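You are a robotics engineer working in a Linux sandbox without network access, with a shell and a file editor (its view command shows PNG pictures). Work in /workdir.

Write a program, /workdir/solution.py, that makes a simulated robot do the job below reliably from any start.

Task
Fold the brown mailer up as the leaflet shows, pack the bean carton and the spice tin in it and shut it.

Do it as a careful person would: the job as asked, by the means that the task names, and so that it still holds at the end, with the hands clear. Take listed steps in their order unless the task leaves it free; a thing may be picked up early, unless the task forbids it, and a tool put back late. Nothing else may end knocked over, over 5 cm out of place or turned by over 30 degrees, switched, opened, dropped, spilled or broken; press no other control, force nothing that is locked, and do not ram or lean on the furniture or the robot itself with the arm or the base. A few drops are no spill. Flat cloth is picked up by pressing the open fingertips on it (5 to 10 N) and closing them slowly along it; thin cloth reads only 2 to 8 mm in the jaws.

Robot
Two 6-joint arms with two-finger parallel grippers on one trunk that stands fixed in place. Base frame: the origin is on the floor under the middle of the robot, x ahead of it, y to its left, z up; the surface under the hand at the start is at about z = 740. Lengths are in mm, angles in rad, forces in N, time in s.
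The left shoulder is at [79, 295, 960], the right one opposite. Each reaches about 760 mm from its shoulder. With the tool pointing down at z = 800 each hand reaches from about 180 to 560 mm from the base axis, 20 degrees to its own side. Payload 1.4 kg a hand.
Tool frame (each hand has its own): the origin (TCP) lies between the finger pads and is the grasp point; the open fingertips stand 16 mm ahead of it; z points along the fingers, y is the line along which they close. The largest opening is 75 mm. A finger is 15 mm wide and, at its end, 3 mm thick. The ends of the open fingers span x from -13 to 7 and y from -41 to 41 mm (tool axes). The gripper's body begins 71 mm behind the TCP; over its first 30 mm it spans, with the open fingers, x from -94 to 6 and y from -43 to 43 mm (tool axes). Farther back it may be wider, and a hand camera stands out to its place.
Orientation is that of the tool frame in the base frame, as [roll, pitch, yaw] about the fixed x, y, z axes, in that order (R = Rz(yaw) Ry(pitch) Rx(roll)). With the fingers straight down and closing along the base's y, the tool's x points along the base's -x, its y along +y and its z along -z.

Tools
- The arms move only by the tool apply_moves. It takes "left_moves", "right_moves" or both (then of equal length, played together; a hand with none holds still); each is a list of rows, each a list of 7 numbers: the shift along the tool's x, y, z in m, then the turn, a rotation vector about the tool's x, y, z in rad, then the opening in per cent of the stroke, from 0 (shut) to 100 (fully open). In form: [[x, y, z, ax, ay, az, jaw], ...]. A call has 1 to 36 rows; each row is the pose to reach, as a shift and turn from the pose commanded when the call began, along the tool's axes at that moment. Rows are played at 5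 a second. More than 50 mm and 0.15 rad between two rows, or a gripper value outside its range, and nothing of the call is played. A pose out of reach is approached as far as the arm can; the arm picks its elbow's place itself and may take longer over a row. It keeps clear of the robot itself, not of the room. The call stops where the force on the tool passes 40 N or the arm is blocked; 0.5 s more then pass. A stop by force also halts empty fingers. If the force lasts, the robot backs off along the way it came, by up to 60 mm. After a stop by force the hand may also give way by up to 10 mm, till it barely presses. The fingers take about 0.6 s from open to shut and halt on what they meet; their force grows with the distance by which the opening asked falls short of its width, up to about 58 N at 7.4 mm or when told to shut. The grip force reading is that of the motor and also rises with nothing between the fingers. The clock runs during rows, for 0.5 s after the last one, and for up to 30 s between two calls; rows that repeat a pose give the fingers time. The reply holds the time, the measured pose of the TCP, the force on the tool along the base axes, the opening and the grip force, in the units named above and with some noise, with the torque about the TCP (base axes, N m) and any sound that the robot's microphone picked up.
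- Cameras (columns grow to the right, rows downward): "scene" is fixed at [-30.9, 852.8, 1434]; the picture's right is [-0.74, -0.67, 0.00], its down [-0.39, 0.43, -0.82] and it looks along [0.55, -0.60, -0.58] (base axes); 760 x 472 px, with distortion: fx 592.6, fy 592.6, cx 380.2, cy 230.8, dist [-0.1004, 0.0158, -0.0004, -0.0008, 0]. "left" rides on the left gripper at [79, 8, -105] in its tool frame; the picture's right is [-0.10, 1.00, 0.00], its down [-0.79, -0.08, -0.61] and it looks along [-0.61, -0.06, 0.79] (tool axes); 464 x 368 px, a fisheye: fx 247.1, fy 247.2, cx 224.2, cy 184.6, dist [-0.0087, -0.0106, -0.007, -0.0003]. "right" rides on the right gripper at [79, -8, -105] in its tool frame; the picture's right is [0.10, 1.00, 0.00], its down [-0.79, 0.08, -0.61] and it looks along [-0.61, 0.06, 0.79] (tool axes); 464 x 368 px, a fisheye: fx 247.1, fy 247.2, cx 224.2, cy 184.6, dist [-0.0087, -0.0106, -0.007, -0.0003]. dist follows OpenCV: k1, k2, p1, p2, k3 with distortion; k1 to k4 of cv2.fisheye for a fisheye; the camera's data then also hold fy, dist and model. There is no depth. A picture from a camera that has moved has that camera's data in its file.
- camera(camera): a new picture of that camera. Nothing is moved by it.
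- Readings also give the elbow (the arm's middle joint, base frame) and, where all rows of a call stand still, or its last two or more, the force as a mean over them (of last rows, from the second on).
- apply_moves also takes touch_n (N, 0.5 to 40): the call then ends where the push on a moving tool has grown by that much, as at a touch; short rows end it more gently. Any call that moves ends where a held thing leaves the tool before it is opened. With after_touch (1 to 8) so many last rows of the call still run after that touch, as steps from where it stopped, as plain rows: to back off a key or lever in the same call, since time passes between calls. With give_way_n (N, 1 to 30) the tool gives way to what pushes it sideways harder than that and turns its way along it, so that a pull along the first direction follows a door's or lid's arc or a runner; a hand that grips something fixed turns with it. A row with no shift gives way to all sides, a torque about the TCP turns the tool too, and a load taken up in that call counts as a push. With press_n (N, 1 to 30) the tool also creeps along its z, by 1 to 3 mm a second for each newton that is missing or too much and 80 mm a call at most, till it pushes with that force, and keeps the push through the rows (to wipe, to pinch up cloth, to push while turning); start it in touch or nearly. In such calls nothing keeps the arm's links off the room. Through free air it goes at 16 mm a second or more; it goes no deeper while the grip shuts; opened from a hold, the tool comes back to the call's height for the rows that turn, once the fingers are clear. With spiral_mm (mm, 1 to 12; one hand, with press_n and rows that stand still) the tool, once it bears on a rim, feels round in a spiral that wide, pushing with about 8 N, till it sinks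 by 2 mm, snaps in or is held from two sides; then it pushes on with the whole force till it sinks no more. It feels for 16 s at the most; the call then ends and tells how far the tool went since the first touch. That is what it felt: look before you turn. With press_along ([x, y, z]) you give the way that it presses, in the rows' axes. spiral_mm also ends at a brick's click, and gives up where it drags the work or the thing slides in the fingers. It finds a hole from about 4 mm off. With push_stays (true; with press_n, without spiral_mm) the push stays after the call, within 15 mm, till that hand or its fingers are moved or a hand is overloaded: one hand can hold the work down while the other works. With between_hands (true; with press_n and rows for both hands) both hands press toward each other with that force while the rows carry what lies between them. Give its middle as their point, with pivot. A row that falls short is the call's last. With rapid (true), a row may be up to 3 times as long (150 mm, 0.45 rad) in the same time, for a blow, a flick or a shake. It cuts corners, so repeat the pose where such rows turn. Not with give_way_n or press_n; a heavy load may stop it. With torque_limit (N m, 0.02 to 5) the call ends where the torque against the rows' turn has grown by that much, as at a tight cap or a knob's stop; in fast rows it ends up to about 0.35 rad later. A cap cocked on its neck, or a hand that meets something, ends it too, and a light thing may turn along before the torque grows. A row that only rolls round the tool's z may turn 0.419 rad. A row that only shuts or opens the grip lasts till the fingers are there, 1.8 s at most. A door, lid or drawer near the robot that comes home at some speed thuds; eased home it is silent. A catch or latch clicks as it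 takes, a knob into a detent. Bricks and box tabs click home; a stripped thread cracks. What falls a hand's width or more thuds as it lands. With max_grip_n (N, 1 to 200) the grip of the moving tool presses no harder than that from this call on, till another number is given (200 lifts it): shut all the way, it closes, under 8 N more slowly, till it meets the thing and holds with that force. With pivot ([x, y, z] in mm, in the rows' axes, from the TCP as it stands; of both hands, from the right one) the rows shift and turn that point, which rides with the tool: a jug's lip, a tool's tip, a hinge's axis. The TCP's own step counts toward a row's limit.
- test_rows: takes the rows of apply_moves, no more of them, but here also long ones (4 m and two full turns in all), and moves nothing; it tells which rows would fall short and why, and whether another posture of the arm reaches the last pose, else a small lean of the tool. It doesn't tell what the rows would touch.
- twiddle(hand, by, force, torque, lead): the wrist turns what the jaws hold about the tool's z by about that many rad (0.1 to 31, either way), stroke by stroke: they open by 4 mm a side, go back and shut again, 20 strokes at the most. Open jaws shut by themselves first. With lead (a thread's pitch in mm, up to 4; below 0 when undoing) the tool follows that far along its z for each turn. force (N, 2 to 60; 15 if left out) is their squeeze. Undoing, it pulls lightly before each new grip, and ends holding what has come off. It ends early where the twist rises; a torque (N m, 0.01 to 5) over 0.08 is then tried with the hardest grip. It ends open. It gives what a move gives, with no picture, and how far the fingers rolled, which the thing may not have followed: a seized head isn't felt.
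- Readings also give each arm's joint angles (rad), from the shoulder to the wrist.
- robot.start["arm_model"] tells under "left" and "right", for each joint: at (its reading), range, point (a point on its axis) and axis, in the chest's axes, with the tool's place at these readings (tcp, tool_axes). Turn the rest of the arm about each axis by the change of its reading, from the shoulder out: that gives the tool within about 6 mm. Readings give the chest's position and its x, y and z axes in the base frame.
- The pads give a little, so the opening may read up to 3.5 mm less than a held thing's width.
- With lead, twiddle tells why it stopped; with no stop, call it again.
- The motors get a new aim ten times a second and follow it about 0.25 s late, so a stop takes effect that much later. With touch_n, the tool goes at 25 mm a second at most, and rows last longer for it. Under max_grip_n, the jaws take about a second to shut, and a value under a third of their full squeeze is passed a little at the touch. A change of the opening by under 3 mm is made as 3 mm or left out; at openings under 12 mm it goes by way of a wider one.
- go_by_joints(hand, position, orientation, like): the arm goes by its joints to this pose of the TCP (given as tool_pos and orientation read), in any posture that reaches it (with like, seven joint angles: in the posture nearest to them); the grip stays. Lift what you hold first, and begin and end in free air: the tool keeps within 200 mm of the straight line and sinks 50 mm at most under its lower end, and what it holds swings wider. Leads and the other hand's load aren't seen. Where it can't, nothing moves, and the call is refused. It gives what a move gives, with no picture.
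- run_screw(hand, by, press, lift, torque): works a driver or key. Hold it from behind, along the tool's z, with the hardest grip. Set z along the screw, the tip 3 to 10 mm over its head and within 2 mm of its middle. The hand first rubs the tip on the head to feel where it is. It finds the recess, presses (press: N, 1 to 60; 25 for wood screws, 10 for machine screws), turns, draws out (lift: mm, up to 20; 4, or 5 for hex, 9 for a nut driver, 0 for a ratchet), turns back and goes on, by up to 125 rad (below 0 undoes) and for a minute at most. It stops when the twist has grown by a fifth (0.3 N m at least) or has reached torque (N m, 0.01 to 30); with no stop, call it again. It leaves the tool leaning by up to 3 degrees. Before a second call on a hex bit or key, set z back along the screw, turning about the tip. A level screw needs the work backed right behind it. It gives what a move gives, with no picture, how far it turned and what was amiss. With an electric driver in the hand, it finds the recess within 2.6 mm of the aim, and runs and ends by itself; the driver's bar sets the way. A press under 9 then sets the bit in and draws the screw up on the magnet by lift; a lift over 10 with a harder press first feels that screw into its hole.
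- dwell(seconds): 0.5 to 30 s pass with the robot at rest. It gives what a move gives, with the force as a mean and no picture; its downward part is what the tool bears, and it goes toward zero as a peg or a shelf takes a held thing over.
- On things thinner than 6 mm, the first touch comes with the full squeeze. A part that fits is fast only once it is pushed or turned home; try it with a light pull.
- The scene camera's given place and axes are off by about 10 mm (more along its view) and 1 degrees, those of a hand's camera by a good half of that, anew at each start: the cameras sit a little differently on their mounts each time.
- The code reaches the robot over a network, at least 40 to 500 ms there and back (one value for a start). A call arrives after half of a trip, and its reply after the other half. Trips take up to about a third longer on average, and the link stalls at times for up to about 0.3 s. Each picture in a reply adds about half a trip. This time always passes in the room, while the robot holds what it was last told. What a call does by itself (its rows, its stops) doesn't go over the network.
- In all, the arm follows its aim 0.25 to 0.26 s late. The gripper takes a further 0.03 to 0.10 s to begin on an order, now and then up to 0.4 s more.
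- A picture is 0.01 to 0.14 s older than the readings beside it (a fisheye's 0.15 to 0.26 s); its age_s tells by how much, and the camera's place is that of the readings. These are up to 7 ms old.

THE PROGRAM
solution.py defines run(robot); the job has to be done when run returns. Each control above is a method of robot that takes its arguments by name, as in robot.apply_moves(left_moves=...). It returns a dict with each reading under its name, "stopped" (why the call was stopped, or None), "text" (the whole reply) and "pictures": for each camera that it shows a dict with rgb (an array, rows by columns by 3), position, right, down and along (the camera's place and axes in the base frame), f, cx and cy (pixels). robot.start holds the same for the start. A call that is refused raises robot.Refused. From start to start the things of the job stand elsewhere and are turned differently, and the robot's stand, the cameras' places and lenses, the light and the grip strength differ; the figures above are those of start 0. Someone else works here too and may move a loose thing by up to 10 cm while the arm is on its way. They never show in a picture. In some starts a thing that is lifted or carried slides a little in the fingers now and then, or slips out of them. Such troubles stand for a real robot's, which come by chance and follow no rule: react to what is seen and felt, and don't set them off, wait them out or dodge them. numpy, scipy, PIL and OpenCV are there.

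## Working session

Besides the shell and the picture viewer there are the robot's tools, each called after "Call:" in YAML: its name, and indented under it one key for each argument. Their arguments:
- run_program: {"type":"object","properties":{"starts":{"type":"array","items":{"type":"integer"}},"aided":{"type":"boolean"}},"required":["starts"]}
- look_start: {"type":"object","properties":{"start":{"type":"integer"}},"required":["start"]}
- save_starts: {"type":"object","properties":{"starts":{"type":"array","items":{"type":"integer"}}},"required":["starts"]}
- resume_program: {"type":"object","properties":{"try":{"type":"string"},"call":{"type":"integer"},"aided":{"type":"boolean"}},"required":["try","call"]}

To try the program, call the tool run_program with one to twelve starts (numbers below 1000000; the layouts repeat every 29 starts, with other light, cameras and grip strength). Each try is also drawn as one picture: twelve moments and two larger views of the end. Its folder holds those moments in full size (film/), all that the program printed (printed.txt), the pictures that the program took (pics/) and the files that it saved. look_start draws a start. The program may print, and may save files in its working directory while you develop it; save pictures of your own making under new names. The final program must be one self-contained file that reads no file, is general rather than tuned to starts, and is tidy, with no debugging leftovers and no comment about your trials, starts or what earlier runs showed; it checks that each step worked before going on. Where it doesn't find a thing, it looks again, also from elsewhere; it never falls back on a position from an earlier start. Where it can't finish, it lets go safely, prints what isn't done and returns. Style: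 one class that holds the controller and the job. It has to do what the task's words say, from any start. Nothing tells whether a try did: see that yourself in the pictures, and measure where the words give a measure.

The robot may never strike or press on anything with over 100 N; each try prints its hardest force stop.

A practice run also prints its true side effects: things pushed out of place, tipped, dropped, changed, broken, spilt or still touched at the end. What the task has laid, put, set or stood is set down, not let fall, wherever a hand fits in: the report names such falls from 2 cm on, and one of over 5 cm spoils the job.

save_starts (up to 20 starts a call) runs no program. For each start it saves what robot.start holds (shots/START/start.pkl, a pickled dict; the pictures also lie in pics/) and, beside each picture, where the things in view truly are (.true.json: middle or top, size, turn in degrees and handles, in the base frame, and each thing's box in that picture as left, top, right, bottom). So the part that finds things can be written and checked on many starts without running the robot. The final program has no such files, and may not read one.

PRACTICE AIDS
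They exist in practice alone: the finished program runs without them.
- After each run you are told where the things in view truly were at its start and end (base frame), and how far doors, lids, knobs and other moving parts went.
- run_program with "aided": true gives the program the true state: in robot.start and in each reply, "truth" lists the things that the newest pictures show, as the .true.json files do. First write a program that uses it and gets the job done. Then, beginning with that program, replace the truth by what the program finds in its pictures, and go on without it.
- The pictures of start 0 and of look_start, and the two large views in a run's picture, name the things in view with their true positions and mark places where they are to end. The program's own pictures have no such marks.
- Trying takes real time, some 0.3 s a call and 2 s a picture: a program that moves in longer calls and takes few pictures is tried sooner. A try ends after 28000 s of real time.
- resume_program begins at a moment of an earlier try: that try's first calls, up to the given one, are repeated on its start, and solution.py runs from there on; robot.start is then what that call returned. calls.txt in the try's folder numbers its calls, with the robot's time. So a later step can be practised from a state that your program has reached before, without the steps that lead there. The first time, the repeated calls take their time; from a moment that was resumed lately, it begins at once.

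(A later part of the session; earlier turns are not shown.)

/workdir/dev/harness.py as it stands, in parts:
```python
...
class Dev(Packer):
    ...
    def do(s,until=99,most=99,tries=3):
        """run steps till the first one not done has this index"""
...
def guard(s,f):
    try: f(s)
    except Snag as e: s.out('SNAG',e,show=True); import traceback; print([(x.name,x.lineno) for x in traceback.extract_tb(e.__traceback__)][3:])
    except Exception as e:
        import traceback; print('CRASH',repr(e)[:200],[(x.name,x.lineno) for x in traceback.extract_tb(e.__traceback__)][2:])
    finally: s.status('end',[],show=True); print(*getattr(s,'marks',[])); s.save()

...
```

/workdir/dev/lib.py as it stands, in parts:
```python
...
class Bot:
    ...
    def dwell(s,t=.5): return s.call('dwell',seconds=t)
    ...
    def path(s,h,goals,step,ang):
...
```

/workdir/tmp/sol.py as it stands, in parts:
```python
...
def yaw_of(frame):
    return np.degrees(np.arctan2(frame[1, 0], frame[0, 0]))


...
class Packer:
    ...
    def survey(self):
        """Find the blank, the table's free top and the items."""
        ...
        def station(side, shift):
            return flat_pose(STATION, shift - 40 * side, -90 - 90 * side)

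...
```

```bash
cd /workdir && cat src/70_steps.py; cat src/40_look.py
```

```text
    # ---- The steps of the leaflet

    def off(self, goal):
        """How far the mailer is from the goal, counting a degree as 3 mm."""
        return max(norm(goal[:3, 3] - self.box[:3, 3]), 3 * abs(wrap(yaw_of(goal) - yaw_of(self.box))))

    def laid_out(self):
        return self.off(self.station) < 18 and self.box[0, 3] > STATION - 8

    def lay_out(self):
        """Turn the blank so that its lid points to one hand and its front wall to the other."""
        self.clear_way()
        self.slide(self.station)

    def start_lid(self):
        self.assign(HANDS[self.side > 0], self.side)
        self.pin(PIN, 0, 35, 18)
        self.pry(across(0), (0, 310.5), (0, -1), (0, 61.7), 7, 1.6, 38, .7)
        self.folds['lid'] = 9
        self.unpin()

    def start_walls(self):
        """Bend the stiff creases of both long walls for the first time."""
        self.assign(HANDS[self.side > 0], self.side)
        flat = self.folds['front'] < 10
        self.pin(PIN, 0, -74 if flat else 35, 16)
        ways = [self.way(across(lean, 22), (0, y, z), gap=0) for lean, y, z in UNDER_LID]
        self.jump(self.worker, ways[0])
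        self.work(*ways, step=15)
        if flat:
            self.bend_front(55)
            self.unpin(65)
            self.help(self.way(PIN, (0, 25, 68)))
            self.pinned = self.bear_down(self.helper, self.way(PIN, (0, 35, 3)), 18)
        self.work(*[self.on_wall(1, a, force=np.interp(a, [12, 25], [0, 1]))
                    for a in range(14, 75, 6)], hold=2)
        self.folds.update(front=18, back=32, lid=24)
        self.work(self.on_wall(1, 20, 85, force=0), self.on_wall(1, 15, 150, force=0))
        self.unpin()

    def fold_back_wall(self):
        """Bend the back wall far over; the pin makes way for the lid while the wall is held down."""
        self.assign(HANDS[self.side > 0], self.side)
        self.pin(PIN, 0, -40, 17)
        self.raise_wall(1)
        push, self.pinned = self.pinned, None
        retreat = [self.way(PIN, (0, y, z)) for y, z in ((-42, 3), (-54, 14), (-98, 14))]
        self.help(*retreat, step=12)
        self.crease_wall(1)
        self.help(*retreat[::-1], retreat[0]._replace(force=-push * UP), step=12)
        self.pinned = push
        self.release_wall(1)
        self.folds.update({('back ear', side): -12 for side in SIDES}, lid=0)
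        self.unpin(45)

    def fold_front_wall(self):
        self.assign(HANDS[self.side < 0], self.side)
        self.pin(across(0, 22), 50, 20, 16)
        self.raise_wall(-1)
        self.crease_wall(-1)
        self.release_wall(-1)
        self.folds.update({('front ear', side): -28 for side in SIDES})
        self.unpin(20)

    def move_box(self, hand, side, goal):
        self.assign(hand, side)
        self.stand_by(self.helper)
        self.carry(goal)

    def take_side(self, side):
        """Put the working hand over a side wall and hold the floor down with the other one."""
        self.assign(HANDS[side > 0], side)
        self.pin(along(-10, 27), -37, -8, 20)

    def fold_ears(self, side):
        self.take_side(side)
        for end, name in ((1, 'back ear'), (-1, 'front ear')):
            if self.folds[name, side] < 75:
                self.fold_ear(end, 170 if end > 0 else 155)
                self.folds[name, side] = 84
        self.unpin(20)

    def start_side_wall(self, side):
        self.take_side(side)
        if not self.rolled(-side):
            for end in WALLS:
                self.draw_upright(end)
        self.pry(along(0, 25), (242, -8), (-1, 0), (103.3, 0), 7, 1.8, 40)
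        self.folds.update({('outer', side): 3, ('ridge', side): 12})
        self.unpin(20)

    def rolled(self, side):
        return self.folds['outer', side] > 80 and sum(map(self.folds.get, side_wall(side))) > 250

    def fold_side_wall(self, side):
        self.take_side(side)
        if self.rolled(side):
            self.jump(self.worker, self.way(along(0, 25), (100, -8, 110), gap=36))
            self.work(self.way(along(0, 25), (100, -8, 26)))
        else:
            self.roll_side()
        self.folds.update(dict.fromkeys([*side_wall(side), *ears(side), *WALLS.values()], 89.7))
        self.press_tabs(side)
        self.unpin(20)

    def pack(self, item):
        self.find(item)
        if self.choose_grip(item, [item.tilt]) is None:
            around = grown(covered([self.box], [PANELS['floor'][3]]), 110)
            self.park(item, np.minimum(depth_in(around == 0) - depth_in(around), self.table + 10))
        self.stand_by(HANDS[item.hand == 'left'])
        grip = self.pick(item, [item.tilt])
        origin, self.places[item] = self.places[item], None
        try:
            self.play({item.hand: [shifted(self.holding(origin, grip), 70 * UP)._replace(gap=0)]})
            self.stow(item)
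        except Snag:
            if self.holds(item):
                self.settle(item.hand)
                self.let_up(item.hand, 60)
                self.jump(item.hand, shifted(self.holding(origin, grip), 70 * UP)._replace(gap=0), 60)
                self.set_down(item, origin, grip)
            raise

    def stand_lid_up(self):
        self.assign('left', -1)
        self.clamp_lid()
        self.bend_lid(38)
        self.unclamp_lid()

    def fold_flaps(self):
        """Fold the left wing, and hold the lid by it while the right wing and the tuck are folded."""
        self.assign('left', -1)
        clamp = self.folds['wing', -1] < 60 and self.folds['tuck'] < 45
        if clamp:
            self.clamp_lid()
        self.fold_flap(WING, 160)
        self.work(self.pinching(CLAMP, 158), step=8)
        self.work(self.pinching(CLAMP, 170)._replace(gap=0), hold=4, max_grip_n=45)
        if self.read_gap('left') < 3.5:
            raise Snag('the fingers have lost the wing')
        self.folds['wing', -1] = 160
        if clamp:
            self.unclamp_lid()
        self.assign('right')
        self.pinned = .1
        for flap, target, rest in ((WING, 162, 100), (TUCK, 126, 68)):
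            if self.folds[flap.name] < rest - 13:
                self.fold_flap(flap, target)
                self.leave_flap(flap)
                self.folds[flap.name] = rest
        self.pinned = None
        self.stand_by('right')
        self.assign('left', -1)
        self.leave_flap(WING)
        self.folds['wing', -1] = 100

    def shut(self):
        self.stand_by('left')
        self.assign('right')
        if self.folds['lid'] < 60 or self.folds['lid'] + self.folds['tuck'] < 150:
            self.lead_tuck()
        else:
            self.touch_lid(self.folds['lid'] - 3)
        self.press_lid()
        self.folds.update(lid=90, tuck=90)

    def steps(self):
        """The steps, each with whether it is done, what does it and the hinges that it bends."""
        folds = self.folds
        walls, wings = list(WALLS.values()), [('wing', side) for side in SIDES]
        top = ['lid', 'tuck', *wings]
        sided = any(folds['outer', side] > 45 for side in SIDES)
        upright = {wall: sided or folds[wall] > (
            68 if self.off(self.station) > 100 else 84 - 4 * self.tries[f'raise the {wall} wall'])
            for wall in WALLS.values()}
        started = all(upright.values()) or (folds['front'] > 9 and folds['back'] > 19) or folds['back'] > 60
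        lifted = started or self.height('tuck') > 14
        closed = folds['lid'] > SUNK
        flapped = folds['tuck'] > 55 and min(map(folds.get, wings)) > 80
        steps = [
            Step('lay the blank out', lifted or self.laid_out(), self.lay_out, []),
            Step('lift the lid', lifted, self.start_lid, ['lid']),
            Step('start the long walls', started, self.start_walls, [*walls, 'lid']),
            Step('raise the back wall', upright['back'], self.fold_back_wall, [*walls, 'lid']),
            Step('raise the front wall', upright['front'], self.fold_front_wall, walls),
            Step('turn the mailer', sided or self.off(self.bench) < 18,
                 partial(self.move_box, HANDS[self.side > 0], self.side, self.bench), walls)]
        steps += [Step(f'fold the {HANDS[side > 0]} ears in', min(map(folds.get, ears(side))) > 68,
                       partial(self.fold_ears, side), walls + ears(side)) for side in SIDES]
        for side in SIDES[::-1]:
            steps += [Step(f'lift the {HANDS[side > 0]} wall',
                           folds['outer', side] > 30 or self.height(('inner', side)) > 13,
                           partial(self.start_side_wall, side), side_wall(side)[:2]),
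                      Step(f'roll the {HANDS[side > 0]} wall in', self.rolled(side) and self.tabs[side] > 0,
                           partial(self.fold_side_wall, side), walls + ears(side) + side_wall(side))]
        steps.append(Step('set the box straight', closed or self.off(BERTH) < (35 if self.packed else 16),
                          partial(self.move_box, 'right', 1, BERTH), ['lid']))
        steps += [Step(f'pack the {item.name}', item in self.packed, partial(self.pack, item), ['lid'])
                  for item in ITEMS]
        return steps + [
            Step('stand the lid up', folds['lid'] > 0 or folds['wing', 1] > 20, self.stand_lid_up, ['lid']),
            Step('fold the flaps of the lid', closed or flapped, self.fold_flaps, top),
            Step('set the wings square', closed or max(map(folds.get, wings)) < 96,
                 partial(self.spread_wings, 88), top),
            Step('shut the lid', folds['lid'] > 86.5, self.shut, top)]

    def attempt(self, act, *arguments):
        """Try something; if it goes wrong, say so and get the hands free."""
        try:
            act(*arguments)
        except (Snag, self.robot.Refused) as snag:
            print(f'Trouble: {snag}')
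            self.withdraw()
            return False
        return True

    def advance(self, step):
        """Do the step, and look at what has come of it."""
        self.tries[step.name] += 1
        self.attempt(step.act)
        return any(self.attempt(self.inspect, step.hinges) for _ in range(3))

    def undone(self):
        return [step for step in self.steps() if not step.done]

    def run(self):
        if not any(self.attempt(self.survey) for _ in range(2)):
            print('Nothing is done: the blank has not been found.')
            return
        while self.undone():
            step = self.undone()[0]
            if self.tries[step.name] >= TRIES or not self.advance(step):
                print('Not done: ' + ', '.join(step.name for step in self.undone()) + '.')
                break
        for hand in HANDS:
            self.attempt(self.stand_by, hand)


def run(robot):
    Packer(robot).run()

    # ---- Looking

    def view(self, hand):
        """A picture from the hand at rest."""
        self.call('dwell', seconds=.5)
        return self.develop(SimpleNamespace(hand=hand, rgb=self.picture(hand)['rgb'],
                                            q=self.read_joints(hand), gap=self.read_gap(hand)))

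    def develop(self, view):
        """Give the view its camera's pose and its colours, as far as the hand is known."""
        arm = self.arms[view.hand]
        view.lens, view.camera = arm.lens, camera_at(arm, view.q)
        view.hidden = hand_mask(view.rgb.shape[:2], arm.lens, arm.mount, view.gap)
        view.tones = tones(view.rgb) - arm.grey[:, None, None]
        return view

    def calibrate(self, views):
        """Learn from views of the flat blank where it lies and where the hands truly are."""
        def arms_with(change):
            return {hand: corrected(self.arms[hand], own)
                    for hand, own in zip(HANDS, np.split(change[3:], 2))}

        def arrange(change):
            arms, blank = arms_with(change), nudged(box, *change[:3]) @ pose(origin=1.5 * UP)
            return ([(arm.lens, [inv(arm.mount)]) for arm in arms.values()]
                    + [(arms[view.hand].lens, [inv(camera_at(arms[view.hand], view.q)) @ blank])
                       for view in views])

        sights = []
        for hand, arm in self.arms.items():
            own = [view for view in views if view.hand == hand]
            sights.append(finger_sight(own))
            change, _ = fit_edges(sights[-1:], lambda change: [(arm.lens, [inv(twist(change) @ arm.mount)])],
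                                  MOUNT_SPREAD, (28, 14, 7, 3))
            arm.mount = twist(change) @ arm.mount
            arm.grey = arm.grey + table_tone([self.develop(view) for view in own])
        views = [self.develop(view) for view in views]
        box, _ = best_poses(plan_scores(plan_evidence(views, 'brown'), BLANK))[0]
        sights += [(likeness(view, 'brown'), MAILER) for view in views]
        change, agreed = fit_edges(sights, arrange, np.r_[30, 30, 6, ARM_SPREAD, ARM_SPREAD],
                                   (36, 24, 16, 10, 6, 3, 3))
        self.box, self.arms = nudged(box, *change[:3]), arms_with(change)
        return agreed

    def look_around(self, hand, spots):
        """Views from spots that are given for the left hand."""
        side, views = 1 if hand == 'left' else -1, []
        for x, y, z, azimuth, tilt in spots:
            self.jump(hand, Way(aim(side * azimuth, tilt), vec(x, side * y, z), np.zeros(3), None))
            views.append(self.view(hand))
        self.stand_by(hand)
        return views

    def stand_by(self, hand):
        self.jump(hand, Way(aim(0, 0), vec(310, 330 if hand == 'left' else -330, 940), np.zeros(3), None))

    def survey(self):
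        """Find the blank, the table's free top and the items."""
        self.stand_by('right')
        for _ in range(3):
            arms = deepcopy(self.arms)
            views = [view for hand in HANDS for view in self.look_around(hand, SURVEY)]
            if self.calibrate(views) > .6:
                break
            for hand in HANDS:
                self.arms[hand] = arms[hand]
                self.arms[hand].told = self.read_pose(hand)
        else:
            raise Snag('the blank is not to be seen')
        for hand in HANDS:
            self.settle(hand)
        self.map_table([self.develop(view) for view in views])
        self.choose_places()

    def map_table(self, views):
        """Find the items, and chart how far the table's edges and the furniture are."""
        table, self.edge = bare_table(views, covered([self.box], BLANK))
        ahead = PLAN[..., 0] - self.edge
        self.area = self.top = grown(table, 130) & (ahead > -20)
        for item in ITEMS:
            self.places[item] = self.locate(item, views, self.area)
            if self.places[item] is not None:
                table = table | grown(covered([self.places[item]], [footprint(item)]), 45)
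        holes = cv2.connectedComponents(np.uint8(table == 0))[1]
        table = table | (np.bincount(holes.ravel())[holes] < 1200)
        self.table, self.top = depth_in(table & (ahead > 0)), grown(table, 35)
        self.room = depth_in(table | (ahead < 70)) - depth_in((table == 0) & (ahead >= 70))

    def locate(self, item, views, area):
        """Where the item lies on this area, or None; its colour alone counts only on the table's top."""
        place = find_print(views, area) if item == CARTON else None
        return find_block(item, views, area & self.top) if place is None else place

    def vantage(self, hand, target, offset):
        """A way from which the camera, about the offset from the target, has it in clear view."""
        arm = self.arms[hand]
        for drop, share in product((0, 30, 60), np.linspace(0, 1, 9)):
            spot = target + offset - drop * UP
            spot = spot + share * (vec(310, arm.points[0, 1], spot[2]) - spot)
            ray = target - spot
            axes = aim(np.degrees(np.arctan2(ray[1], ray[0])),
                       np.degrees(np.arctan2(norm(ray[:2]), -ray[2])) - 16)
            way = Way(axes, spot + axes @ (TIP - arm.mount[:3, 3]), np.zeros(3), STROKE)
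            if self.reaches(hand, way, .12):
                return way
        raise Snag('there is no place to look from')

    def view_mailer(self):
        """Views of the whole mailer from both sides."""
        points = apply(self.box, placed(MAILER, list(panel_frames(self.folds).values())))
        middle, views = (points.min(0) + points.max(0)) / 2, []
        for hand, side in zip(HANDS, SIDES):
            self.stand_by(HANDS[side > 0])
            for x, y, z in ((-170, 90, 360), (-100, 260, 375)):
                offset = vec(max(x, 250 - middle[0]), side * y, TABLE + z - middle[2])
                self.jump(hand, self.vantage(hand, middle, offset))
                self.play({hand: [shifted(self.arms[hand].way, self.arms[hand].shift)]}, hold=1)
                views.append(self.view(hand))
        return views

    def inspect(self, hinges):
        """See where the mailer is, how these hinges stand and what lies in it."""
        for _ in range(2):
            expected, views = self.box, self.view_mailer()
            box, folds, agreed = fit_mailer(views, self.box, self.folds, hinges)
            if agreed < .35:
                box, folds, agreed = fit_mailer(views, self.box, self.folds, HINGES)
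            if agreed < .25:
                raise Snag('the mailer is not to be made out')
            self.box, self.folds = box, folds
            if self.off(expected) < 60:
                break
        for side in filter(self.rolled, SIDES):
            self.folds.update(dict.fromkeys([*side_wall(side), *ears(side), *WALLS.values()], 89.7))
        for (item, colour, size), view in product(SIGNS, views):
            if self.places[item] is None and self.rolled(1) and shown_inside(colour, view, self.box) > size:
                self.packed.add(item)

    def height(self, name):
        """How high the far edge of a panel stands above the table."""
        outline = solid(PANELS[name][3])
        far = outline[norm(np.cross(outline - PANELS[name][1], PANELS[name][2]), axis=1).argmax()]
        return apply(panel_frames(self.folds)[name], far)[2] - 1.5
```

```bash
cd /workdir && cat > solution.py <<'EOF'
import sys; sys.path.insert(0,'/workdir/dev')
from harness import *
def job(s):
    s.verbose=False
    s.survey(); print('edge',s.edge,'box',s.box[:2,3],yaw_of(s.box),'station',s.station[:2,3],yaw_of(s.station)); s.do(until=1,most=2)
def run(robot): guard(Dev(robot), job)
EOF
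grep -n "SPOTS\|^STATION\|^BENCH\|^BOWS" src/*.py; cat src/20_sight.py | sed -n 1,363p | grep -n "def bare_table" -A32
```

```text
src/10_model.py:47:SPOTS = [vec(x, y, 3) for x, y in ((0, -75), (0, 0), (0, 70), (0, 135), (0, 190), (0, 245),
src/10_model.py:49:BENCH = flat_pose(435, 0, -90)
src/10_model.py:51:STATION = 410           # at this x, a side of the blank can rise past the robot's mounting plate
src/10_model.py:52:BOWS = [vec(x, side * y) for x, y in ((0, 0), (0, 50), (-25, 100), (-40, 150)) for side in (-1, 1)]
src/45_plan.py:67:            tracks = [np.array([apply(frame, spot) for frame in frames[:count]]) for spot in SPOTS]
321:def bare_table(views, blank):
322-    """The cells of the plan that show the plain top on which the blank lies, and its near edge."""
323-    grain = []
324-    for view in views:
325-        light = np.float32(view.tones[2])
326-        fine = np.abs(light - cv2.GaussianBlur(light, (0, 0), 2.5))
327-        grain.append(from_above(view, np.where(view.hidden, np.nan, fine)))
328-    grain = np.ma.median(np.ma.masked_invalid(grain), 0).filled(1)
329-    ahead = PLAN[..., 0]
330-    edge = ahead[(np.median(grain, 1) > .024) & (ahead[:, 0] < 360)].max(initial=ahead.min())
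331-    plain = (cv2.medianBlur(np.uint8(grain < .03), 5) | grown(blank, 18)) & (ahead > edge)
332-    labels = cv2.connectedComponents(grown(depth_in(plain) > 32, 32))[1]
333-    return labels == np.bincount(labels[blank > 0]).argmax(), edge
334-
335-
336-def nudged(frame, x, y, yaw):
337-    return pose(rz(yaw) @ frame[:3, :3], frame[:3, 3] + (x, y, 0))
338-
339-
340-def finger_sight(views):
341-    light = np.median([view.tones[2] for view in views], 0)
342-    return -2 * np.exp(light - np.percentile(light, 80)), FINGERS
343-
344-
345-def table_tone(views):
346-    """The warmth and redness of the grey table in these views."""
347-    warm, red, light = (np.array([from_above(view, np.where(view.hidden, np.nan, view.tones[index]))
348-                                  for view in views]) for index in range(3))
349-    table = light > np.nanmedian(light)
350-    return vec(np.percentile(warm[table], 40), np.percentile(red[table], 40), 0)
351-
352-
353-def corrected(arm, change):
```

Call:
run_program:
  starts: [158]
  aided: true

```text
start 158: the program ran to its end; ended at 312 s after 173 calls; force stops 0; side effects: none; picture: runs/159_start158/film.png
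truly, at the start (base frame, mm): brown mailer middle [454.0, -59.0, 741.0], turned 146.0 degrees; bean carton middle [461.0, 280.0, 751.0], turned 44.0 degrees; brown mailer inside top [451.0, -63.0, 743.0], turned 146.0 degrees; spice tin middle [470.0, -418.0, 749.0], turned -92.0 degrees; brown mailer right inner wall middle [278.0, 58.0, 741.0], turned to 0.0 degrees (shut 90.0, open 0.0); brown mailer right wall top middle [308.0, 38.0, 741.0], turned to 0.0 degrees (shut 90.0, open 0.0); brown mailer right outer wall middle [339.0, 17.0, 741.0], turned to -0.0 degrees (shut 90.0, open 0.0); brown mailer right front ear middle [400.0, 90.0, 741.0], turned to -0.0 degrees (shut 90.0, open 0.0); brown mailer right back ear middle [295.0, -67.0, 741.0], turned to 0.0 degrees (shut 90.0, open 0.0); brown mailer right lid wing middle [250.0, -152.0, 741.0], turned to 0.0 degrees (shut 90.0, open 0.0); brown mailer tuck flap middle [298.0, -292.0, 741.0], turned to -0.0 degrees (shut 90.0, open 0.0); brown mailer front wall middle [507.0, 20.0, 741.0], turned to 0.0 degrees (shut 90.0, open 0.0); brown mailer back wall middle [400.0, -139.0, 741.0], turned to -0.0 degrees (shut 90.0, open 0.0); brown mailer left lid wing middle [446.0, -283.0, 741.0], turned to 0.0 degrees (shut 90.0, open 0.0); brown mailer lid middle [348.0, -217.0, 741.0], turned to -0.0 degrees (shut 90.0, open 0.0); brown mailer left front ear middle [612.0, -52.0, 741.0], turned to -0.0 degrees (shut 90.0, open 0.0)
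truly, at the end (base frame, mm): brown mailer middle [418.0, -40.0, 742.0], turned 178.0 degrees; bean carton middle [561.0, 375.0, 751.0], turned -46.0 degrees; brown mailer inside top [418.0, -44.0, 743.0], turned 178.0 degrees; spice tin middle [528.0, -459.0, 749.0], turned -91.0 degrees; brown mailer right lid wing middle [293.0, -225.0, 742.0], turned to 0.1 degrees (shut 90.0, open 0.0); brown mailer lid middle [411.0, -229.0, 742.0], turned to -0.0 degrees (shut 90.0, open 0.0); brown mailer tuck flap middle [407.0, -319.0, 742.0], turned to 0.0 degrees (shut 90.0, open 0.0); brown mailer right back ear middle [287.0, -129.0, 742.0], turned to 0.0 degrees (shut 90.0, open 0.0); brown mailer back wall middle [414.0, -135.0, 742.0], turned to -0.0 degrees (shut 90.0, open 0.0); brown mailer right front ear middle [294.0, 60.0, 742.0], turned to 0.1 degrees (shut 90.0, open 0.0); brown mailer left lid wing middle [528.0, -234.0, 742.0], turned to 0.0 degrees (shut 90.0, open 0.0); brown mailer front wall middle [422.0, 56.0, 741.0], turned to 0.0 degrees (shut 90.0, open 0.0); brown mailer right outer wall middle [281.0, -34.0, 741.0], turned to -0.0 degrees (shut 90.0, open 0.0); brown mailer left back ear middle [542.0, -139.0, 742.0], turned to 0.0 degrees (shut 90.0, open 0.0); brown mailer right wall top middle [243.0, -33.0, 741.0], turned to -0.0 degrees (shut 90.0, open 0.0); brown mailer right inner wall middle [207.0, -31.0, 741.0], turned to -0.0 degrees (shut 90.0, open 0.0)
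truly, parts that move: brown mailer right inner wall turns from 90 (shut) to 0 (open) degrees: 0 at the start, 0 to 0 on the way, -0 at the end; brown mailer right wall top turns from 90 (shut) to 0 (open) degrees: 0 at the start, 0 to 0 on the way, -0 at the end; brown mailer right outer wall turns from 90 (shut) to 0 (open) degrees: -0 at the start, -0 to -0 on the way, -0 at the end; brown mailer right front ear turns from 90 (shut) to 0 (open) degrees: -0 at the start, -0 to 0.1 on the way, 0.1 at the end; brown mailer right back ear turns from 90 (shut) to 0 (open) degrees: 0 at the start, 0 to 0 on the way, 0 at the end; brown mailer right lid wing turns from 90 (shut) to 0 (open) degrees: 0 at the start, 0 to 0.1 on the way, 0.1 at the end; brown mailer tuck flap turns from 90 (shut) to 0 (open) degrees: -0 at the start, -0 to -0 on the way, 0 at the end; brown mailer front wall turns from 90 (shut) to 0 (open) degrees: 0 at the start, 0 to 0 on the way, 0 at the end
edge 280.0 box [451. -58.] 146.36940399789887 station [410. -40.] -180.0
[173] end | 418 -40 742 178 
0:57 0:138
```

```bash
cd /workdir && sed -n '/== 0/,$p' runs/159_start158/trace.txt | cut -c1-200 | head -90; ls runs/158_start158 runs/158_start158/film; sed -n 95,135p runs/158_start158/calls.txt | cut -c1-260
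```

```text
== 0 lay the blank out [57]
[58] pick:1602 r(-214 291 59.6) F(2 -1 1) g75.0/0 | 
[59] pick:1603 r(-214 292 59.6) F(2 0 1) g75.0/0 | 
[62] grasp:1621 r(-213 292 40.4) F(3 1 2) g75.0/0 | 
[63] grasp:1621 r(-218 288 32.8) F(3 1 0) g75.0/0 | 
[64] grasp:1623 r(-214 288 9.7) F(-0 0 2) g75.0/0 | 
   land right 0.4 [-1. -2.  7.]
[73] grasp:1626 r(-214 288 3.9) F(-3 -1 -2) g75.0/0 | 
[74] grasp:1627 r(-213 290 5.4) F(0 0 -1) g49.7/10 | 
[75] grasp:1628 r(-212 288 24.7) F(-0 0 -2) g49.7/10 | 
[76] set_down:1642 r(-289 291 24.9) F(4 2 0) g49.7/10 | 
[77] set_down:1644 r(-287 291 4.2) F(-4 -1 7) g49.7/10 | 
[78] set_down:1645 r(-287 291 1.8) F(-2 -1 1) g74.8/0 | 
[79] set_down:1646 r(-288 291 69.6) F(-0 -0 -1) g74.8/0 | 
[80] pick:1602 l(182 -289 60.3) F(4 1 0) g75.0/0 | 
[81] pick:1603 l(181 -289 60.4) F(3 1 0) g75.0/0 | 
[84] grasp:1621 l(182 -285 41.8) F(2 0 1) g75.0/0 | 
[85] grasp:1621 l(180 -286 33.6) F(0 1 0) g75.0/0 | 
[86] grasp:1623 l(182 -285 14.5) F(2 1 1) g75.0/0 | 
   land left 4.7 [-2. -1. 10.]
[95] grasp:1626 l(183 -284 2.6) F(0 0 -2) g75.0/0 | 
[96] grasp:1627 l(184 -285 4.4) F(-1 -1 -1) g54.6/9 | 
[97] grasp:1628 l(182 -284 25.4) F(-0 1 -3) g54.6/9 | 
[98] set_down:1642 l(154 -423 24.7) F(4 4 -0) g54.6/9 | 
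[99] set_down:1644 l(154 -423 3.6) F(0 -0 0) g54.6/8 | 
[100] set_down:1645 l(154 -423 4.3) F(3 3 1) g75.0/0 | 
[101] set_down:1646 l(154 -423 68.7) F(-1 -0 -1) g75.0/0 | 
[102] slide:1330 l(2 -76 53.4) F(-5 -0 -0) | 
   land left 3.8 [-3.  1.  6.]
[108] slide:1332 l(4 -75 -0.2) F(3 1 15) | 454 -59 742 146 
[109] slide:1330 r(1 244 54.0) F(-3 -1 -2) | 
   land right 0.7 [ 0.  0. 11.]
[115] slide:1332 r(2 246 2.3) F(-2 -0 11) | 
[116] slide:1336 l(46 -67 1.5) F(-6 -1 13) r(-42 240 2.7) F(6 1 9) | 439 -50 741 157 
[117] slide:1336 l(84 -56 1.9) F(-3 -2 12) r(-81 216 1.7) F(5 4 10) | 424 -42 741 168 
[118] slide:1336 l(100 -50 2.5) F(-7 -3 11) r(-93 202 1.4) F(6 6 12) | 417 -37 742 173 
[119] slide:1342 l(18 -80 62.9) F(-1 1 -2) | 
[120] slide:1342 r(-27 240 62.2) F(-0 0 -1) | 420 -36 742 174 
[121] stand_by:1141 r(97 295 201.3) F(-3 0 1) | 
[122] view_mailer:1202 l(98 -45 279.3) F(-3 3 1) g75.0/0 | 
[123] view_mailer:1203 l(98 -45 279.3) F(-2 2 1) g75.0/0 | 
[126] view_mailer:1202 l(77 -80 294.1) F(0 -1 -1) g75.0/0 | 
[127] view_mailer:1203 l(77 -80 294.0) F(0 0 -1) g75.0/0 | 
[130] stand_by:1141 l(117 -369 201.0) F(-3 -1 -0) g75.0/0 | 
[131] view_mailer:1202 r(81 129 252.6) F(2 2 -1) g74.8/0 | 
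[132] view_mailer:1203 r(81 129 252.6) F(1 1 -2) g74.8/0 | 
[135] view_mailer:1202 r(62 215 278.9) F(-1 0 -2) g74.8/0 | 
[136] view_mailer:1203 r(62 214 279.4) F(-0 -0 -1) g74.8/0 | 
[138] track | 
   seen off (0 -0 -0.6)
== 0 lay the blank out [138]
[139] slide:1330 l(1 -77 54.3) F(3 -2 0) | 
   land left 3.4 [-3.  1.  6.]
[145] slide:1332 l(2 -78 0.7) F(1 -1 13) | 
[146] slide:1330 r(4 247 52.7) F(-0 0 1) | 
   land right 1.2 [-4.  0. 11.]
[152] slide:1332 r(3 245 1.7) F(-2 -1 18) | 
[153] slide:1336 l(18 -70 1.9) F(-3 -2 9) r(-12 250 2.2) F(8 -1 13) | 415 -39 742 177 
[154] slide:1342 l(1 -77 63.3) F(-0 1 -1) | 415 -40 742 177 
[155] slide:1342 r(-6 244 64.4) F(-0 -0 -2) | 418 -40 742 178 
[156] stand_by:1141 r(103 292 201.6) F(0 0 -2) | 
[157] view_mailer:1202 l(95 -49 278.0) F(-4 2 2) g74.8/0 | 
[158] view_mailer:1203 l(95 -49 278.0) F(-2 2 2) g74.8/0 | 
[161] view_mailer:1202 l(72 -82 294.4) F(-0 1 0) g74.8/0 | 
[162] view_mailer:1203 l(73 -82 294.4) F(-1 1 -1) g74.8/0 | 
[165] stand_by:1141 l(104 -371 200.5) F(-3 -0 1) g74.8/0 | 
[166] view_mailer:1202 r(82 126 252.8) F(2 2 -2) g75.0/0 | 
[167] view_mailer:1203 r(82 125 253.3) F(2 1 -2) g75.0/0 | 
[170] view_mailer:1202 r(67 212 280.7) F(-1 -1 0) g75.0/0 | 
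[171] view_mailer:1203 r(68 212 281.1) F(1 -0 -2) g75.0/0 | 
[173] track | 
   seen off (-0 1 -0.4)
[173] end | 418 -40 742 178 
runs/158_start158:
calls.txt
film
film.png
pics
printed.txt
solution.py

runs/158_start158/film:
00_0s.png
01_25s.png
02_51s.png
03_75s.png
04_102s.png
05_140s.png
06_170s.png
07_217s.png
08_270s.png
09_335s.png
10_416s.png
11_501s.png
95 177.4 s apply_moves
96 178.7 s dwell
97 179.0 s camera
98 182.3 s apply_moves
99 183.7 s apply_moves
100 185.0 s dwell
101 185.3 s camera
102 188.2 s apply_moves
103 189.4 s apply_moves
104 191.0 s apply_moves
105 192.0 s apply_moves
106 193.4 s apply_moves
107 194.6 s apply_moves
108 195.8 s apply_moves
109 197.1 s apply_moves
110 198.3 s apply_moves
111 199.5 s apply_moves
112 200.7 s apply_moves
113 201.9 s apply_moves
114 203.1 s apply_moves
115 204.3 s apply_moves
116 205.8 s apply_moves
117 207.5 s apply_moves
118 208.9 s apply_moves
119 210.6 s apply_moves
120 211.8 s apply_moves
121 213.0 s apply_moves
122 217.3 s apply_moves
123 221.3 s apply_moves
124 222.6 s apply_moves
125 223.9 s dwell
126 224.2 s camera
127 226.0 s apply_moves
128 227.2 s apply_moves
129 228.5 s dwell
130 228.8 s camera
131 232.4 s apply_moves
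132 235.0 s apply_moves
133 236.2 s apply_moves
134 237.6 s dwell
135 237.9 s camera
```

```bash
cd /workdir && sed -n 55,102p runs/158_start158/calls.txt | awk '{printf "%s:%s:%s ", $1,$2,substr($4,1,3)}'; cat > solution.py <<'EOF'
def run(robot):
    print(robot.start['text'][:1500])
    r=robot.dwell(seconds=.5); print(r['text'][:1200])
    robot.camera(camera='scene'); robot.camera(camera='left')
EOF
```

```text
55:103.5:dwe 56:103.8:cam 57:107.4:app 58:118.2:app 59:119.6:app 60:120.9:dwe 61:121.2:cam 62:122.9:app 63:124.1:app 64:125.9:app 65:127.0:app 66:128.4:app 67:129.6:app 68:130.8:app 69:132.0:app 70:133.2:app 71:134.4:app 72:135.7:app 73:136.7:app 74:140.3:app 75:141.7:app 76:143.4:app 77:145.2:app 78:147.1:app 79:148.5:app 80:151.2:app 81:152.6:app 82:153.9:dwe 83:154.2:cam 84:157.4:app 85:158.6:app 86:160.2:app 87:161.3:app 88:162.7:app 89:163.7:app 90:170.1:app 91:171.5:app 92:173.6:app 93:174.8:app 94:176.0:app 95:177.4:app 96:178.7:dwe 97:179.0:cam 98:182.3:app 99:183.7:app 100:185.0:dwe 101:185.3:cam 102:188.2:app 
```

Call:
resume_program:
  try: "158_start158"
  call: 113
  aided: true

```text
start 158: the program ran to its end; ended at 204 s after 3 calls; force stops 0; side effects: none; picture: runs/160_start158/film.png
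truly, at the start (base frame, mm): brown mailer middle [454.0, -59.0, 741.0], turned 146.0 degrees; bean carton middle [461.0, 280.0, 751.0], turned 44.0 degrees; brown mailer inside top [451.0, -63.0, 743.0], turned 146.0 degrees; spice tin middle [470.0, -418.0, 749.0], turned -92.0 degrees; brown mailer right inner wall middle [278.0, 58.0, 741.0], turned to 0.0 degrees (shut 90.0, open 0.0); brown mailer right wall top middle [308.0, 38.0, 741.0], turned to 0.0 degrees (shut 90.0, open 0.0); brown mailer right outer wall middle [339.0, 17.0, 741.0], turned to -0.0 degrees (shut 90.0, open 0.0); brown mailer right front ear middle [400.0, 90.0, 741.0], turned to -0.0 degrees (shut 90.0, open 0.0); brown mailer right back ear middle [295.0, -67.0, 741.0], turned to 0.0 degrees (shut 90.0, open 0.0); brown mailer right lid wing middle [250.0, -152.0, 741.0], turned to 0.0 degrees (shut 90.0, open 0.0); brown mailer tuck flap middle [298.0, -292.0, 741.0], turned to -0.0 degrees (shut 90.0, open 0.0); brown mailer front wall middle [507.0, 20.0, 741.0], turned to 0.0 degrees (shut 90.0, open 0.0); brown mailer back wall middle [400.0, -139.0, 741.0], turned to -0.0 degrees (shut 90.0, open 0.0); brown mailer left lid wing middle [446.0, -283.0, 741.0], turned to 0.0 degrees (shut 90.0, open 0.0); brown mailer lid middle [348.0, -217.0, 741.0], turned to -0.0 degrees (shut 90.0, open 0.0); brown mailer left front ear middle [612.0, -52.0, 741.0], turned to -0.0 degrees (shut 90.0, open 0.0)
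truly, at the end (base frame, mm): brown mailer middle [454.0, -59.0, 741.0], turned 146.0 degrees; bean carton middle [416.0, 319.0, 751.0], turned 44.0 degrees; brown mailer inside top [451.0, -63.0, 743.0], turned 146.0 degrees; spice tin middle [527.0, -460.0, 749.0], turned -91.0 degrees; brown mailer left lid wing middle [446.0, -283.0, 741.0], turned to 0.0 degrees (shut 90.0, open 0.0); brown mailer left back ear middle [507.0, -209.0, 741.0], turned to 0.0 degrees (shut 90.0, open 0.0); brown mailer tuck flap middle [298.0, -292.0, 741.0], turned to -0.0 degrees (shut 90.0, open 0.0); brown mailer right inner wall middle [278.0, 58.0, 741.0], turned to 0.0 degrees (shut 90.0, open 0.0); brown mailer lid middle [348.0, -217.0, 741.0], turned to -0.0 degrees (shut 90.0, open 0.0); brown mailer front wall middle [507.0, 20.0, 741.0], turned to 0.0 degrees (shut 90.0, open 0.0); brown mailer left inner wall middle [629.0, -177.0, 741.0], turned to 0.0 degrees (shut 90.0, open 0.0); brown mailer left wall top middle [599.0, -157.0, 741.0], turned to 0.0 degrees (shut 90.0, open 0.0); brown mailer left outer wall middle [568.0, -136.0, 741.0], turned to 0.0 degrees (shut 90.0, open 0.0); brown mailer back wall middle [400.0, -139.0, 741.0], turned to -0.0 degrees (shut 90.0, open 0.0); brown mailer right back ear middle [295.0, -67.0, 741.0], turned to 0.0 degrees (shut 90.0, open 0.0); brown mailer left front ear middle [612.0, -52.0, 741.0], turned to -0.0 degrees (shut 90.0, open 0.0)
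truly, parts that move: brown mailer right inner wall turns from 90 (shut) to 0 (open) degrees: 0 at the start, 0 to 0 on the way, 0 at the end; brown mailer right wall top turns from 90 (shut) to 0 (open) degrees: 0 at the start, 0 to 0 on the way, 0 at the end; brown mailer right outer wall turns from 90 (shut) to 0 (open) degrees: -0 at the start, -0 to -0 on the way, -0 at the end; brown mailer right front ear turns from 90 (shut) to 0 (open) degrees: -0 at the start, -0 to -0 on the way, -0 at the end; brown mailer right back ear turns from 90 (shut) to 0 (open) degrees: 0 at the start, 0 to 0 on the way, 0 at the end; brown mailer right lid wing turns from 90 (shut) to 0 (open) degrees: 0 at the start, 0 to 0 on the way, 0 at the end; brown mailer tuck flap turns from 90 (shut) to 0 (open) degrees: -0 at the start, -0 to -0 on the way, -0 at the end; brown mailer front wall turns from 90 (shut) to 0 (open) degrees: 0 at the start, 0 to 0 on the way, 0 at the end
t: 201.9
left_tool_pos: [417.5, 319.7, 764.5]
left_orientation: [-3.138, 0.213, -2.37]
left_wrist_force: [-0.2, -0.6, 1.6]
left_torque: [0.02, 0.05, 0.04]
left_finger_gap: 75.0
left_grip_force: 0.1
left_joint angles: [-0.07, 0.585, 0.0, 1.97, 0.421, 1.705, 0.689]
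left_elbow: [224.7, 312.0, 1180.0]
right_tool_pos: [525.8, -463.4, 827.8]
right_orientation: [-3.135, 0.239, 1.511]
right_wrist_force: [0.3, 0.4, -0.5]
right_torque: [-0.06, -0.04, -0.02]
right_finger_gap: 74.8
right_grip_force: 0.1
right_joint angles: [-0.344, 0.991, 0.0, 0.941, 1.148, 1.803, 1.281]
right_elbow: [287.0, -380.9, 1104.0]
left joints allow a turn about the tool's z of: [2.793, -1.396]
chest position: [-0.0, 0.0, 960.2]
chest axes: [[1.0, 0.0, 0.0], [0.0, 1.0, 0.0], [0.0, 0.0, 1.0]]
t: 203.2
left_tool_pos: [417.5, 319.7, 764.4]
left_orientation: [-3.138, 0.213, -2.37]
left_wrist_force: [-0.2, -0.7, 1.5]
left_mean force: [-0.55, -0.42, 1.62]
left_torque: [0.03, 0.06, 0.01]
left_finger_gap: 75.0
left_grip_force: 0.0
left_joint angles: [-0.07, 0.585, 0.0, 1.97, 0.421, 1.705, 0.689]
left_elbow: [224.7, 312.0, 1180.0]
right_tool_pos: [525.8, -463.4, 827.8]
right_orientation: [-3.135, 0.239, 1.511]
right_wrist_force: [1.1, 0.0, 0.2]
right_mean force: [0.66, -0.12, -0.13]
right_torque: [-0.01, -0.03, -0.02]
right_finger_gap: 74.8
right_grip_force: 0.0
right_joint angles: [-0.344, 0.991, 0.0, 0.941, 1.148, 1.803, 1.281]
right_elbow: [287.0, -380.9, 1104.0]
chest position: [-0.0, 0.0, 960.2]
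chest axes: [[1.0, 0.0, 0.0], [0.0, 1.0, 0.0], [0.0, 0.0, 1.0]]
```

```bash
cd /workdir && cat src/60_close.py
```

```text
    # ---- Packing

    def holding(self, place, grip):
        """The way of the open hand round an item at the place, with its lower fingertip on the table."""
        height = abs(grip[2, 1]) * STROKE / 2
        return Way(place[:3, :3] @ grip, place[:3, 3] + height * UP, np.zeros(3), STROKE)

    def handles(self, item, place, *grips):
        """Whether the hand can take the item from the place with one of the grips."""
        return any(all(self.reaches(item.hand, shifted(self.holding(place, grip), height * UP))
                       for height in (0, 70)) for grip in grips)

    def choose_grip(self, item, tilts):
        """Tool axes in the item's frame with which the hand can take it across its width, or None."""
        grips = (rz(flip) @ rx(lean) @ aim(0, tilt)
                 for lean, tilt, flip in product((0, 8, -8), tilts, (0, 180)))
        return next((grip for grip in grips if self.handles(item, self.places[item], grip)), None)

    def find(self, item, doubted=()):
        """Look for the item if its place is not known; as glare may hide it, each view also counts alone."""
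        area = self.area & (covered(doubted, [footprint(item)]) == 0)
        for spots, hand in product(SEARCH, (item.hand, HANDS[item.hand == 'left'])):
            if self.places[item] is None:
                views = self.look_around(hand, spots)
                places = (self.locate(item, some, area) for some in (views, *zip(views)))
                self.places[item] = next((place for place in places if place is not None), None)
        if self.places[item] is None:
            raise Snag(f'the {item.name} is not to be seen')

    def draw_near(self, item):
        """Drag an item that is too far off for a grip nearer; tells whether the fingers get to it."""
        hand, top = item.hand, self.places[item][:3, 3] + item.size[2] * UP
        track = np.linspace(top, top + 70 * unit((self.arms[hand].points[0] - top) * (1, 1, 0)), 3)
        ways = self.leaning(hand, track) if least(self.room, track) > 20 else None
        if ways:
            self.jump(hand, shifted(ways[0], 50 * UP))
            self.land(hand, ways[0])
            self.play({hand: [way._replace(force=-5 * UP) for way in ways]}, step=10)
            self.let_up(hand, 70)
        return bool(ways)

    def holds(self, item):
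        return abs(self.read_gap(item.hand) - item.size[1]) < 7

    def pick(self, item, tilts):
        """Take the item with the fingers at one of the tilts; gives the grip."""
        hand, doubted = item.hand, []
        for _ in range(8):
            searched = self.places[item] is None
            self.find(item, doubted)
            place, grip = self.places[item], self.choose_grip(item, tilts)
            if grip is None:
                doubted += [] if self.draw_near(item) else [place]
                self.places[item] = None
                continue
            above = shifted(self.holding(place, grip), 60 * UP)
            self.jump(hand, above)
            self.play({hand: [above]}, hold=2, max_grip_n=200)
            seen = self.locate(item, [self.view(hand)], grown(covered([place], [footprint(item)]), 120))
            if seen is None:
                if searched and self.grasp(item, self.holding(place, grip)):
                    return grip
                doubted += [place] if searched else []
                self.places[item] = None
                continue
            seen = self.places[item] = nudged(seen, 0, 0, 180 * (seen[:3, 0] @ place[:3, 0] < 0))
            near = norm(seen[:3, 3] - place[:3, 3]) < 15 and abs(wrap(yaw_of(seen) - yaw_of(place))) < 8
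            if near and self.grasp(item, self.holding(seen, grip)):
                return grip
        raise Snag(f'the {item.name} cannot be picked up')

    def grasp(self, item, goal):
        """Come down round the item, making up for what the joints trail by, and lift it a little."""
        hand, way = item.hand, goal
        for height in (42, 33):
            self.play({hand: [shifted(way, height * UP)]}, hold=1)
            way = shifted(way, .8 * (goal.tip - apply(self.tool_pose(hand), TIP)) * (1, 1, 0))
        self.play({hand: [shifted(way, (item.size[2] - 8) * UP)]}, step=6, hold=1)
        if self.read_force(hand)[2] < 9:
            self.land(hand, way)
            self.play({hand: [shifted(way, 3 * UP)]})
            self.play({hand: [shifted(way, 3 * UP)._replace(gap=0)]}, hold=4, max_grip_n=item.squeeze)
            self.play({hand: [shifted(way, 25 * UP)._replace(gap=0)]}, step=8)
            if self.holds(item):
                return True
            self.play({hand: [shifted(way, 6 * UP)._replace(gap=0), shifted(way, 6 * UP)]}, hold=2)
        self.play({hand: [shifted(way, 60 * UP)]}, max_grip_n=200)
        return False

    def make_sure(self, item):
        if not self.holds(item):
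            self.places[item] = None
            raise Snag(f'the {item.name} has slipped from the fingers')

    def set_down(self, item, spot, grip):
        way = self.holding(spot, grip)
        self.play({item.hand: [shifted(way, 25 * UP)._replace(gap=0)]})
        self.make_sure(item)
        self.play({item.hand: [shifted(way, 4 * UP)._replace(gap=0)]}, step=6, hold=1)
        self.play({item.hand: [shifted(way, 4 * UP)]}, hold=3, max_grip_n=200)
        self.play({item.hand: [shifted(way, 70 * UP)]})
        self.places[item] = spot

    def overhang(self, item):
        """How far the held item's middle lies ahead of the fingertips, as the hand's camera sees it."""
        view, grip = self.view(item.hand), aim(0, item.tilt)
        held = inv(pose(grip, 3 * UP - grip @ TIP) @ self.arms[item.hand].mount)
        change, agreed = fit_edges([(likeness(view, item.colour), block(item))],
                                   lambda change: [(view.lens, [held @ twist(change)])],
                                   vec(10, 1, 3, .08, .1, .02), (40, 24, 12, 6, 4))
        return change[0] if agreed > .25 else 0

    def stow(self, item):
        """Set the item that its hand holds down on the mailer's floor."""
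        self.assign(item.hand)
        x, y, yaw = item.berth
        axes = rz(yaw) @ rx(item.lean) @ aim(0, item.tilt)
        tipped = 1 + item.size[1] / 2 * cos_sin(abs(item.lean))[1]
        self.jump(item.hand, self.way(axes, (np.sign(x) * 200, -30, 130)), 60)
        self.make_sure(item)
        x, y, _ = vec(x, y, 0) - rz(yaw)[:, 0] * self.overhang(item)
        tips = [vec(.8 * x, -36, 125), vec(.85 * x, -12, 90), vec(.95 * x, y - 10, 40)]
        above = [self.way(axes, tip) for tip in tips]
        self.work(*above, step=15)
        for tip in np.linspace(tips[-1], (x, y, 10 + tipped), 6):
            self.work(self.way(axes, tip), hold=1)
            self.make_sure(item)
            if self.read_force(item.hand)[2] > 11:
                break
        self.work(self.way(axes, tip - tipped * UP), step=4, hold=1)
        if self.holds(item) and self.tip(item.hand)[2] < 35:
            self.packed.add(item)
        self.let_go(item.size[1] + 8)
        self.work(*above[::-1], step=15)

    # ---- Shutting

    def outside(self, flap, angle, gap, push=1, off=3.5):
        """A way with the front finger's tip at the outer face of a wing or of the tuck."""
        upright = max(0, cos_sin(angle)[0])
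        lean = flap.lean * push * upright
        frame = panel_frames({**self.folds, 'lid': self.folds['lid'] + lean, flap.name: angle})[flap.name]
        lid = rx(90 + max(3, self.folds['lid']) + 9 * upright)
        inset = np.interp(angle, [24, 60, 100, 130], [0, 1, 1, .4]) * flap.inset
        spot = vec(*flap.spot, -off) - (0, inset, 0)
        return self.way(lid @ in_plane(np.interp(angle, [60, 130], flap.slants)),
                        apply(frame, spot) - lid[:, 2] * gap / 2,
                        flap.push * push * (frame[:3, 2] - .7 * (flap is WING) * upright * frame[:3, 0]), gap)

    def pinching(self, flap, angle):
        """A way with one fingertip on the flap, and the other one behind the lid."""
        frames = panel_frames({**self.folds, flap.name: angle})
        x, y, height = apply(inv(frames['lid']) @ frames[flap.name], (*flap.spot, 0))
        return self.way(frames['lid'][:3, :3] @ in_plane(flap.slants[1]),
                        apply(frames['lid'], (x, y, height / 2)), gap=height + 3)

    def fold_flap(self, flap, target):
        """Sweep a flap of the lid in with one finger, then pinch it toward the lid with both."""
        def sweeping(angle, push, off=3.5):
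            return self.outside(flap, angle, np.interp(angle, [30, 80], [0, 62]), push, off)

        rest = max(0, self.folds[('wing', self.mirror[0]) if flap is WING else flap.name])
        clear = sweeping(min(rest, 60), 0, 25 - min(rest, 60) / 5)
        self.jump(self.worker, shifted(clear, -50 * clear.axes[:, 2]))
        self.work(clear, step=15)
        angles = np.r_[min(rest, 96):121:12]
        for pair in np.array_split(angles, (len(angles) + 1) // 2):
            self.work(*[sweeping(a, ramp(a, rest, 18 + 3 * rest)) for a in pair], step=10, hold=1)
        for angle in np.linspace(min(130, target), target, 3):
            self.work(self.pinching(flap, angle), step=5, hold=2)

    def leave_flap(self, flap):
        clear = self.outside(flap, 60, 62, 0, 12)
        self.work(self.outside(flap, 125, 56, .5), hold=2, max_grip_n=200)
        self.work(self.outside(flap, 95, 62, 0), clear, step=12)
        self.work(shifted(clear, -70 * clear.axes[:, 2]))

    def on_wing(self, lid, x=74, y=203, slant=74):
        """A way with the helping hand astride the lid, or the flat wing at its own side."""
        frame = panel_frames({**self.folds, 'lid': lid})['lid']
        axes = frame[:3, :3] if x < 100 else rx(90 + max(3, lid))
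        return self.way(axes @ in_plane(-slant) @ rz(180), apply(frame, (-x, y, 0)), gap=50)

    def to_lid(self):
        return [self.on_wing(self.folds['lid'], *spot) for spot in ((180, 260, 50), (140, 230, 55), ())]

    def clamp_lid(self):
        ways = self.to_lid()
        self.jump(self.helper, ways[0])
        self.help(*ways, hold=1)
        self.help(ways[-1]._replace(gap=0), hold=3, max_grip_n=50)
        if not 1 < self.read_gap(self.helper) < 8:
            raise Snag('the fingers have missed the lid')
        self.pinned = .1

    def unclamp_lid(self):
        ways, self.pinned = self.to_lid(), None
        self.help(ways[-1]._replace(gap=0))
        self.help(ways[-1], hold=2, max_grip_n=200)
        self.help(*ways[::-1])

    def bend_lid(self, target, rest=6):
        """Bend the clamped lid forward, bearing down through it so that the box stays."""
        def bearing(lid):
            force = rx(90 + lid) @ vec(0, -9, np.interp(lid, [rest, target], [0, 3]))
            return self.on_wing(lid)._replace(gap=0, force=self.box[:3, :3] @ force)

        self.help(*map(bearing, np.linspace(self.folds['lid'], target, 8)), step=8, hold=2)
        self.help(*map(bearing, np.linspace(target, rest, 6)), step=8)
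        self.folds['lid'] = rest

    def spreading(self, angle, back=0, push=0):
        """A way with the inner finger at the inner face of the wing's free edge."""
        frames = panel_frames({**self.folds, WING.name: angle})
        axes = aim(120, 68)
        edge = apply(frames[WING.name], (149, 188, 1.5))
        outward = unit(axes[:, 1] * axes[0, 1])
        return self.way(axes, edge + (20 - back) * axes[:, 2] + 25 * outward, push * outward, 50)

    def spread_wings(self, target):
        """Bend both wings outward at once, so that they come to rest square."""
        def both(*poses):
            ways = {}
            for hand, side in zip(HANDS, (-1, 1)):
                self.assign(hand, side)
                ways[hand] = [self.spreading(*p) for p in poses]
            return ways

        for hand, ways in both((45, 60)).items():
            self.jump(hand, ways[0])
        self.play(both((45, 60), (112, 38), (112, 0)), hold=1)
        for angle in (100, 94, target):
            self.play(both((angle, 0, .5)), step=6, hold=2)
        self.play(both((100, 0), (100, 38), (45, 60)), step=12)
        self.folds.update({('wing', side): 92 for side in SIDES})

    def cornering(self, lid, tuck, ease=0):
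        """A way with one fingertip on the tuck, and the other one the ease off the lid's back."""
        frames = panel_frames({**self.folds, 'back': 90, 'lid': lid, 'tuck': tuck})
        axes = rx(90 + max(0, lid - 38)) @ in_plane(42)
        front = apply(frames['tuck'], (20, 294, -2.5))
        gap = (apply(inv(frames['lid']), front)[2] + 1.5) / (axes[:, 1] @ frames['lid'][:3, 2])
        gap = min(STROKE, gap + ease)
        return self.way(axes, front - axes[:, 1] * gap / 2, gap=gap)

    def on_lid(self, lid, push=2):
        """A way with the helping hand's shut fingertips on the lid, near its front edge."""
        frame = panel_frames({**self.folds, 'back': 90, 'lid': lid})['lid']
        axes = rx(90) @ in_plane(-50) @ rz(180)
        return self.way(axes, apply(frame, (-35, 226, -3)), push * frame[:3, 2], 0)

    def touch_lid(self, lid):
        self.jump(self.helper, self.on_lid(lid - 18, 0))
        self.help(self.on_lid(lid - 9, 0), self.on_lid(lid, 0), step=8, hold=1)

    def lead_tuck(self):
        """Bend the tuck in between two fingertips, by eye, and lower the lid till the tuck is in the box."""
        rest, ease = (self.folds['lid'], self.folds['tuck']), -3
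        first = self.cornering(*rest, 25)
        self.jump(self.worker, shifted(first, 25 * UP))
        self.work(first, step=15)
        for angles, slack in zip(np.linspace(rest, (40, TUCKED), 5)[1:], (19, 12, 4, ease)):
            self.work(self.cornering(*angles, slack), step=8, hold=1)
        self.folds.update(lid=40, tuck=TUCKED)
        self.jump(self.helper, self.vantage(self.helper, apply(self.box, (-30, -25, 125)), vec(30, 300, 100)))
        for lid, gain in ((46, .65), (52, .4), (57, .3)):
            self.folds = fit_mailer([self.view(self.helper)], self.box, self.folds, ['lid', 'tuck'])[1]
            ease = np.clip(ease + gain * (self.folds['tuck'] - TUCKED), -18, 3)
            self.work(self.cornering(lid, TUCKED, ease), step=5, hold=1)
        for lid in (62, 67):
            self.work(self.cornering(lid, TUCKED, ease), step=5, hold=1)
        self.folds.update(lid=65, tuck=TUCKED)
        self.touch_lid(66)
        self.play({self.helper: [self.on_lid(74)], self.worker: [self.cornering(69, 100)]}, step=4, hold=2)
        clear = self.cornering(66, 90)
        self.work(clear, shifted(clear, -70 * clear.axes[:, 2]), step=12)

    def press_lid(self):
        """Press the lid home, unless the tuck meets something, and hold it till its crease has set."""
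        for angle, push in ((77, 2), (82, 2), (86, 3), (90, 4)):
            self.help(self.on_lid(angle, push), step=6, hold=1)
            if self.read_force(self.helper)[2] > 20:
                break
        else:
            self.call('dwell', seconds=20)
            self.help(self.on_lid(92, 5), self.on_lid(92, 7), step=3, hold=3)
            self.help(self.on_lid(85, 0), step=4, hold=2)
        self.help(self.on_lid(55, 0), hold=5)
```

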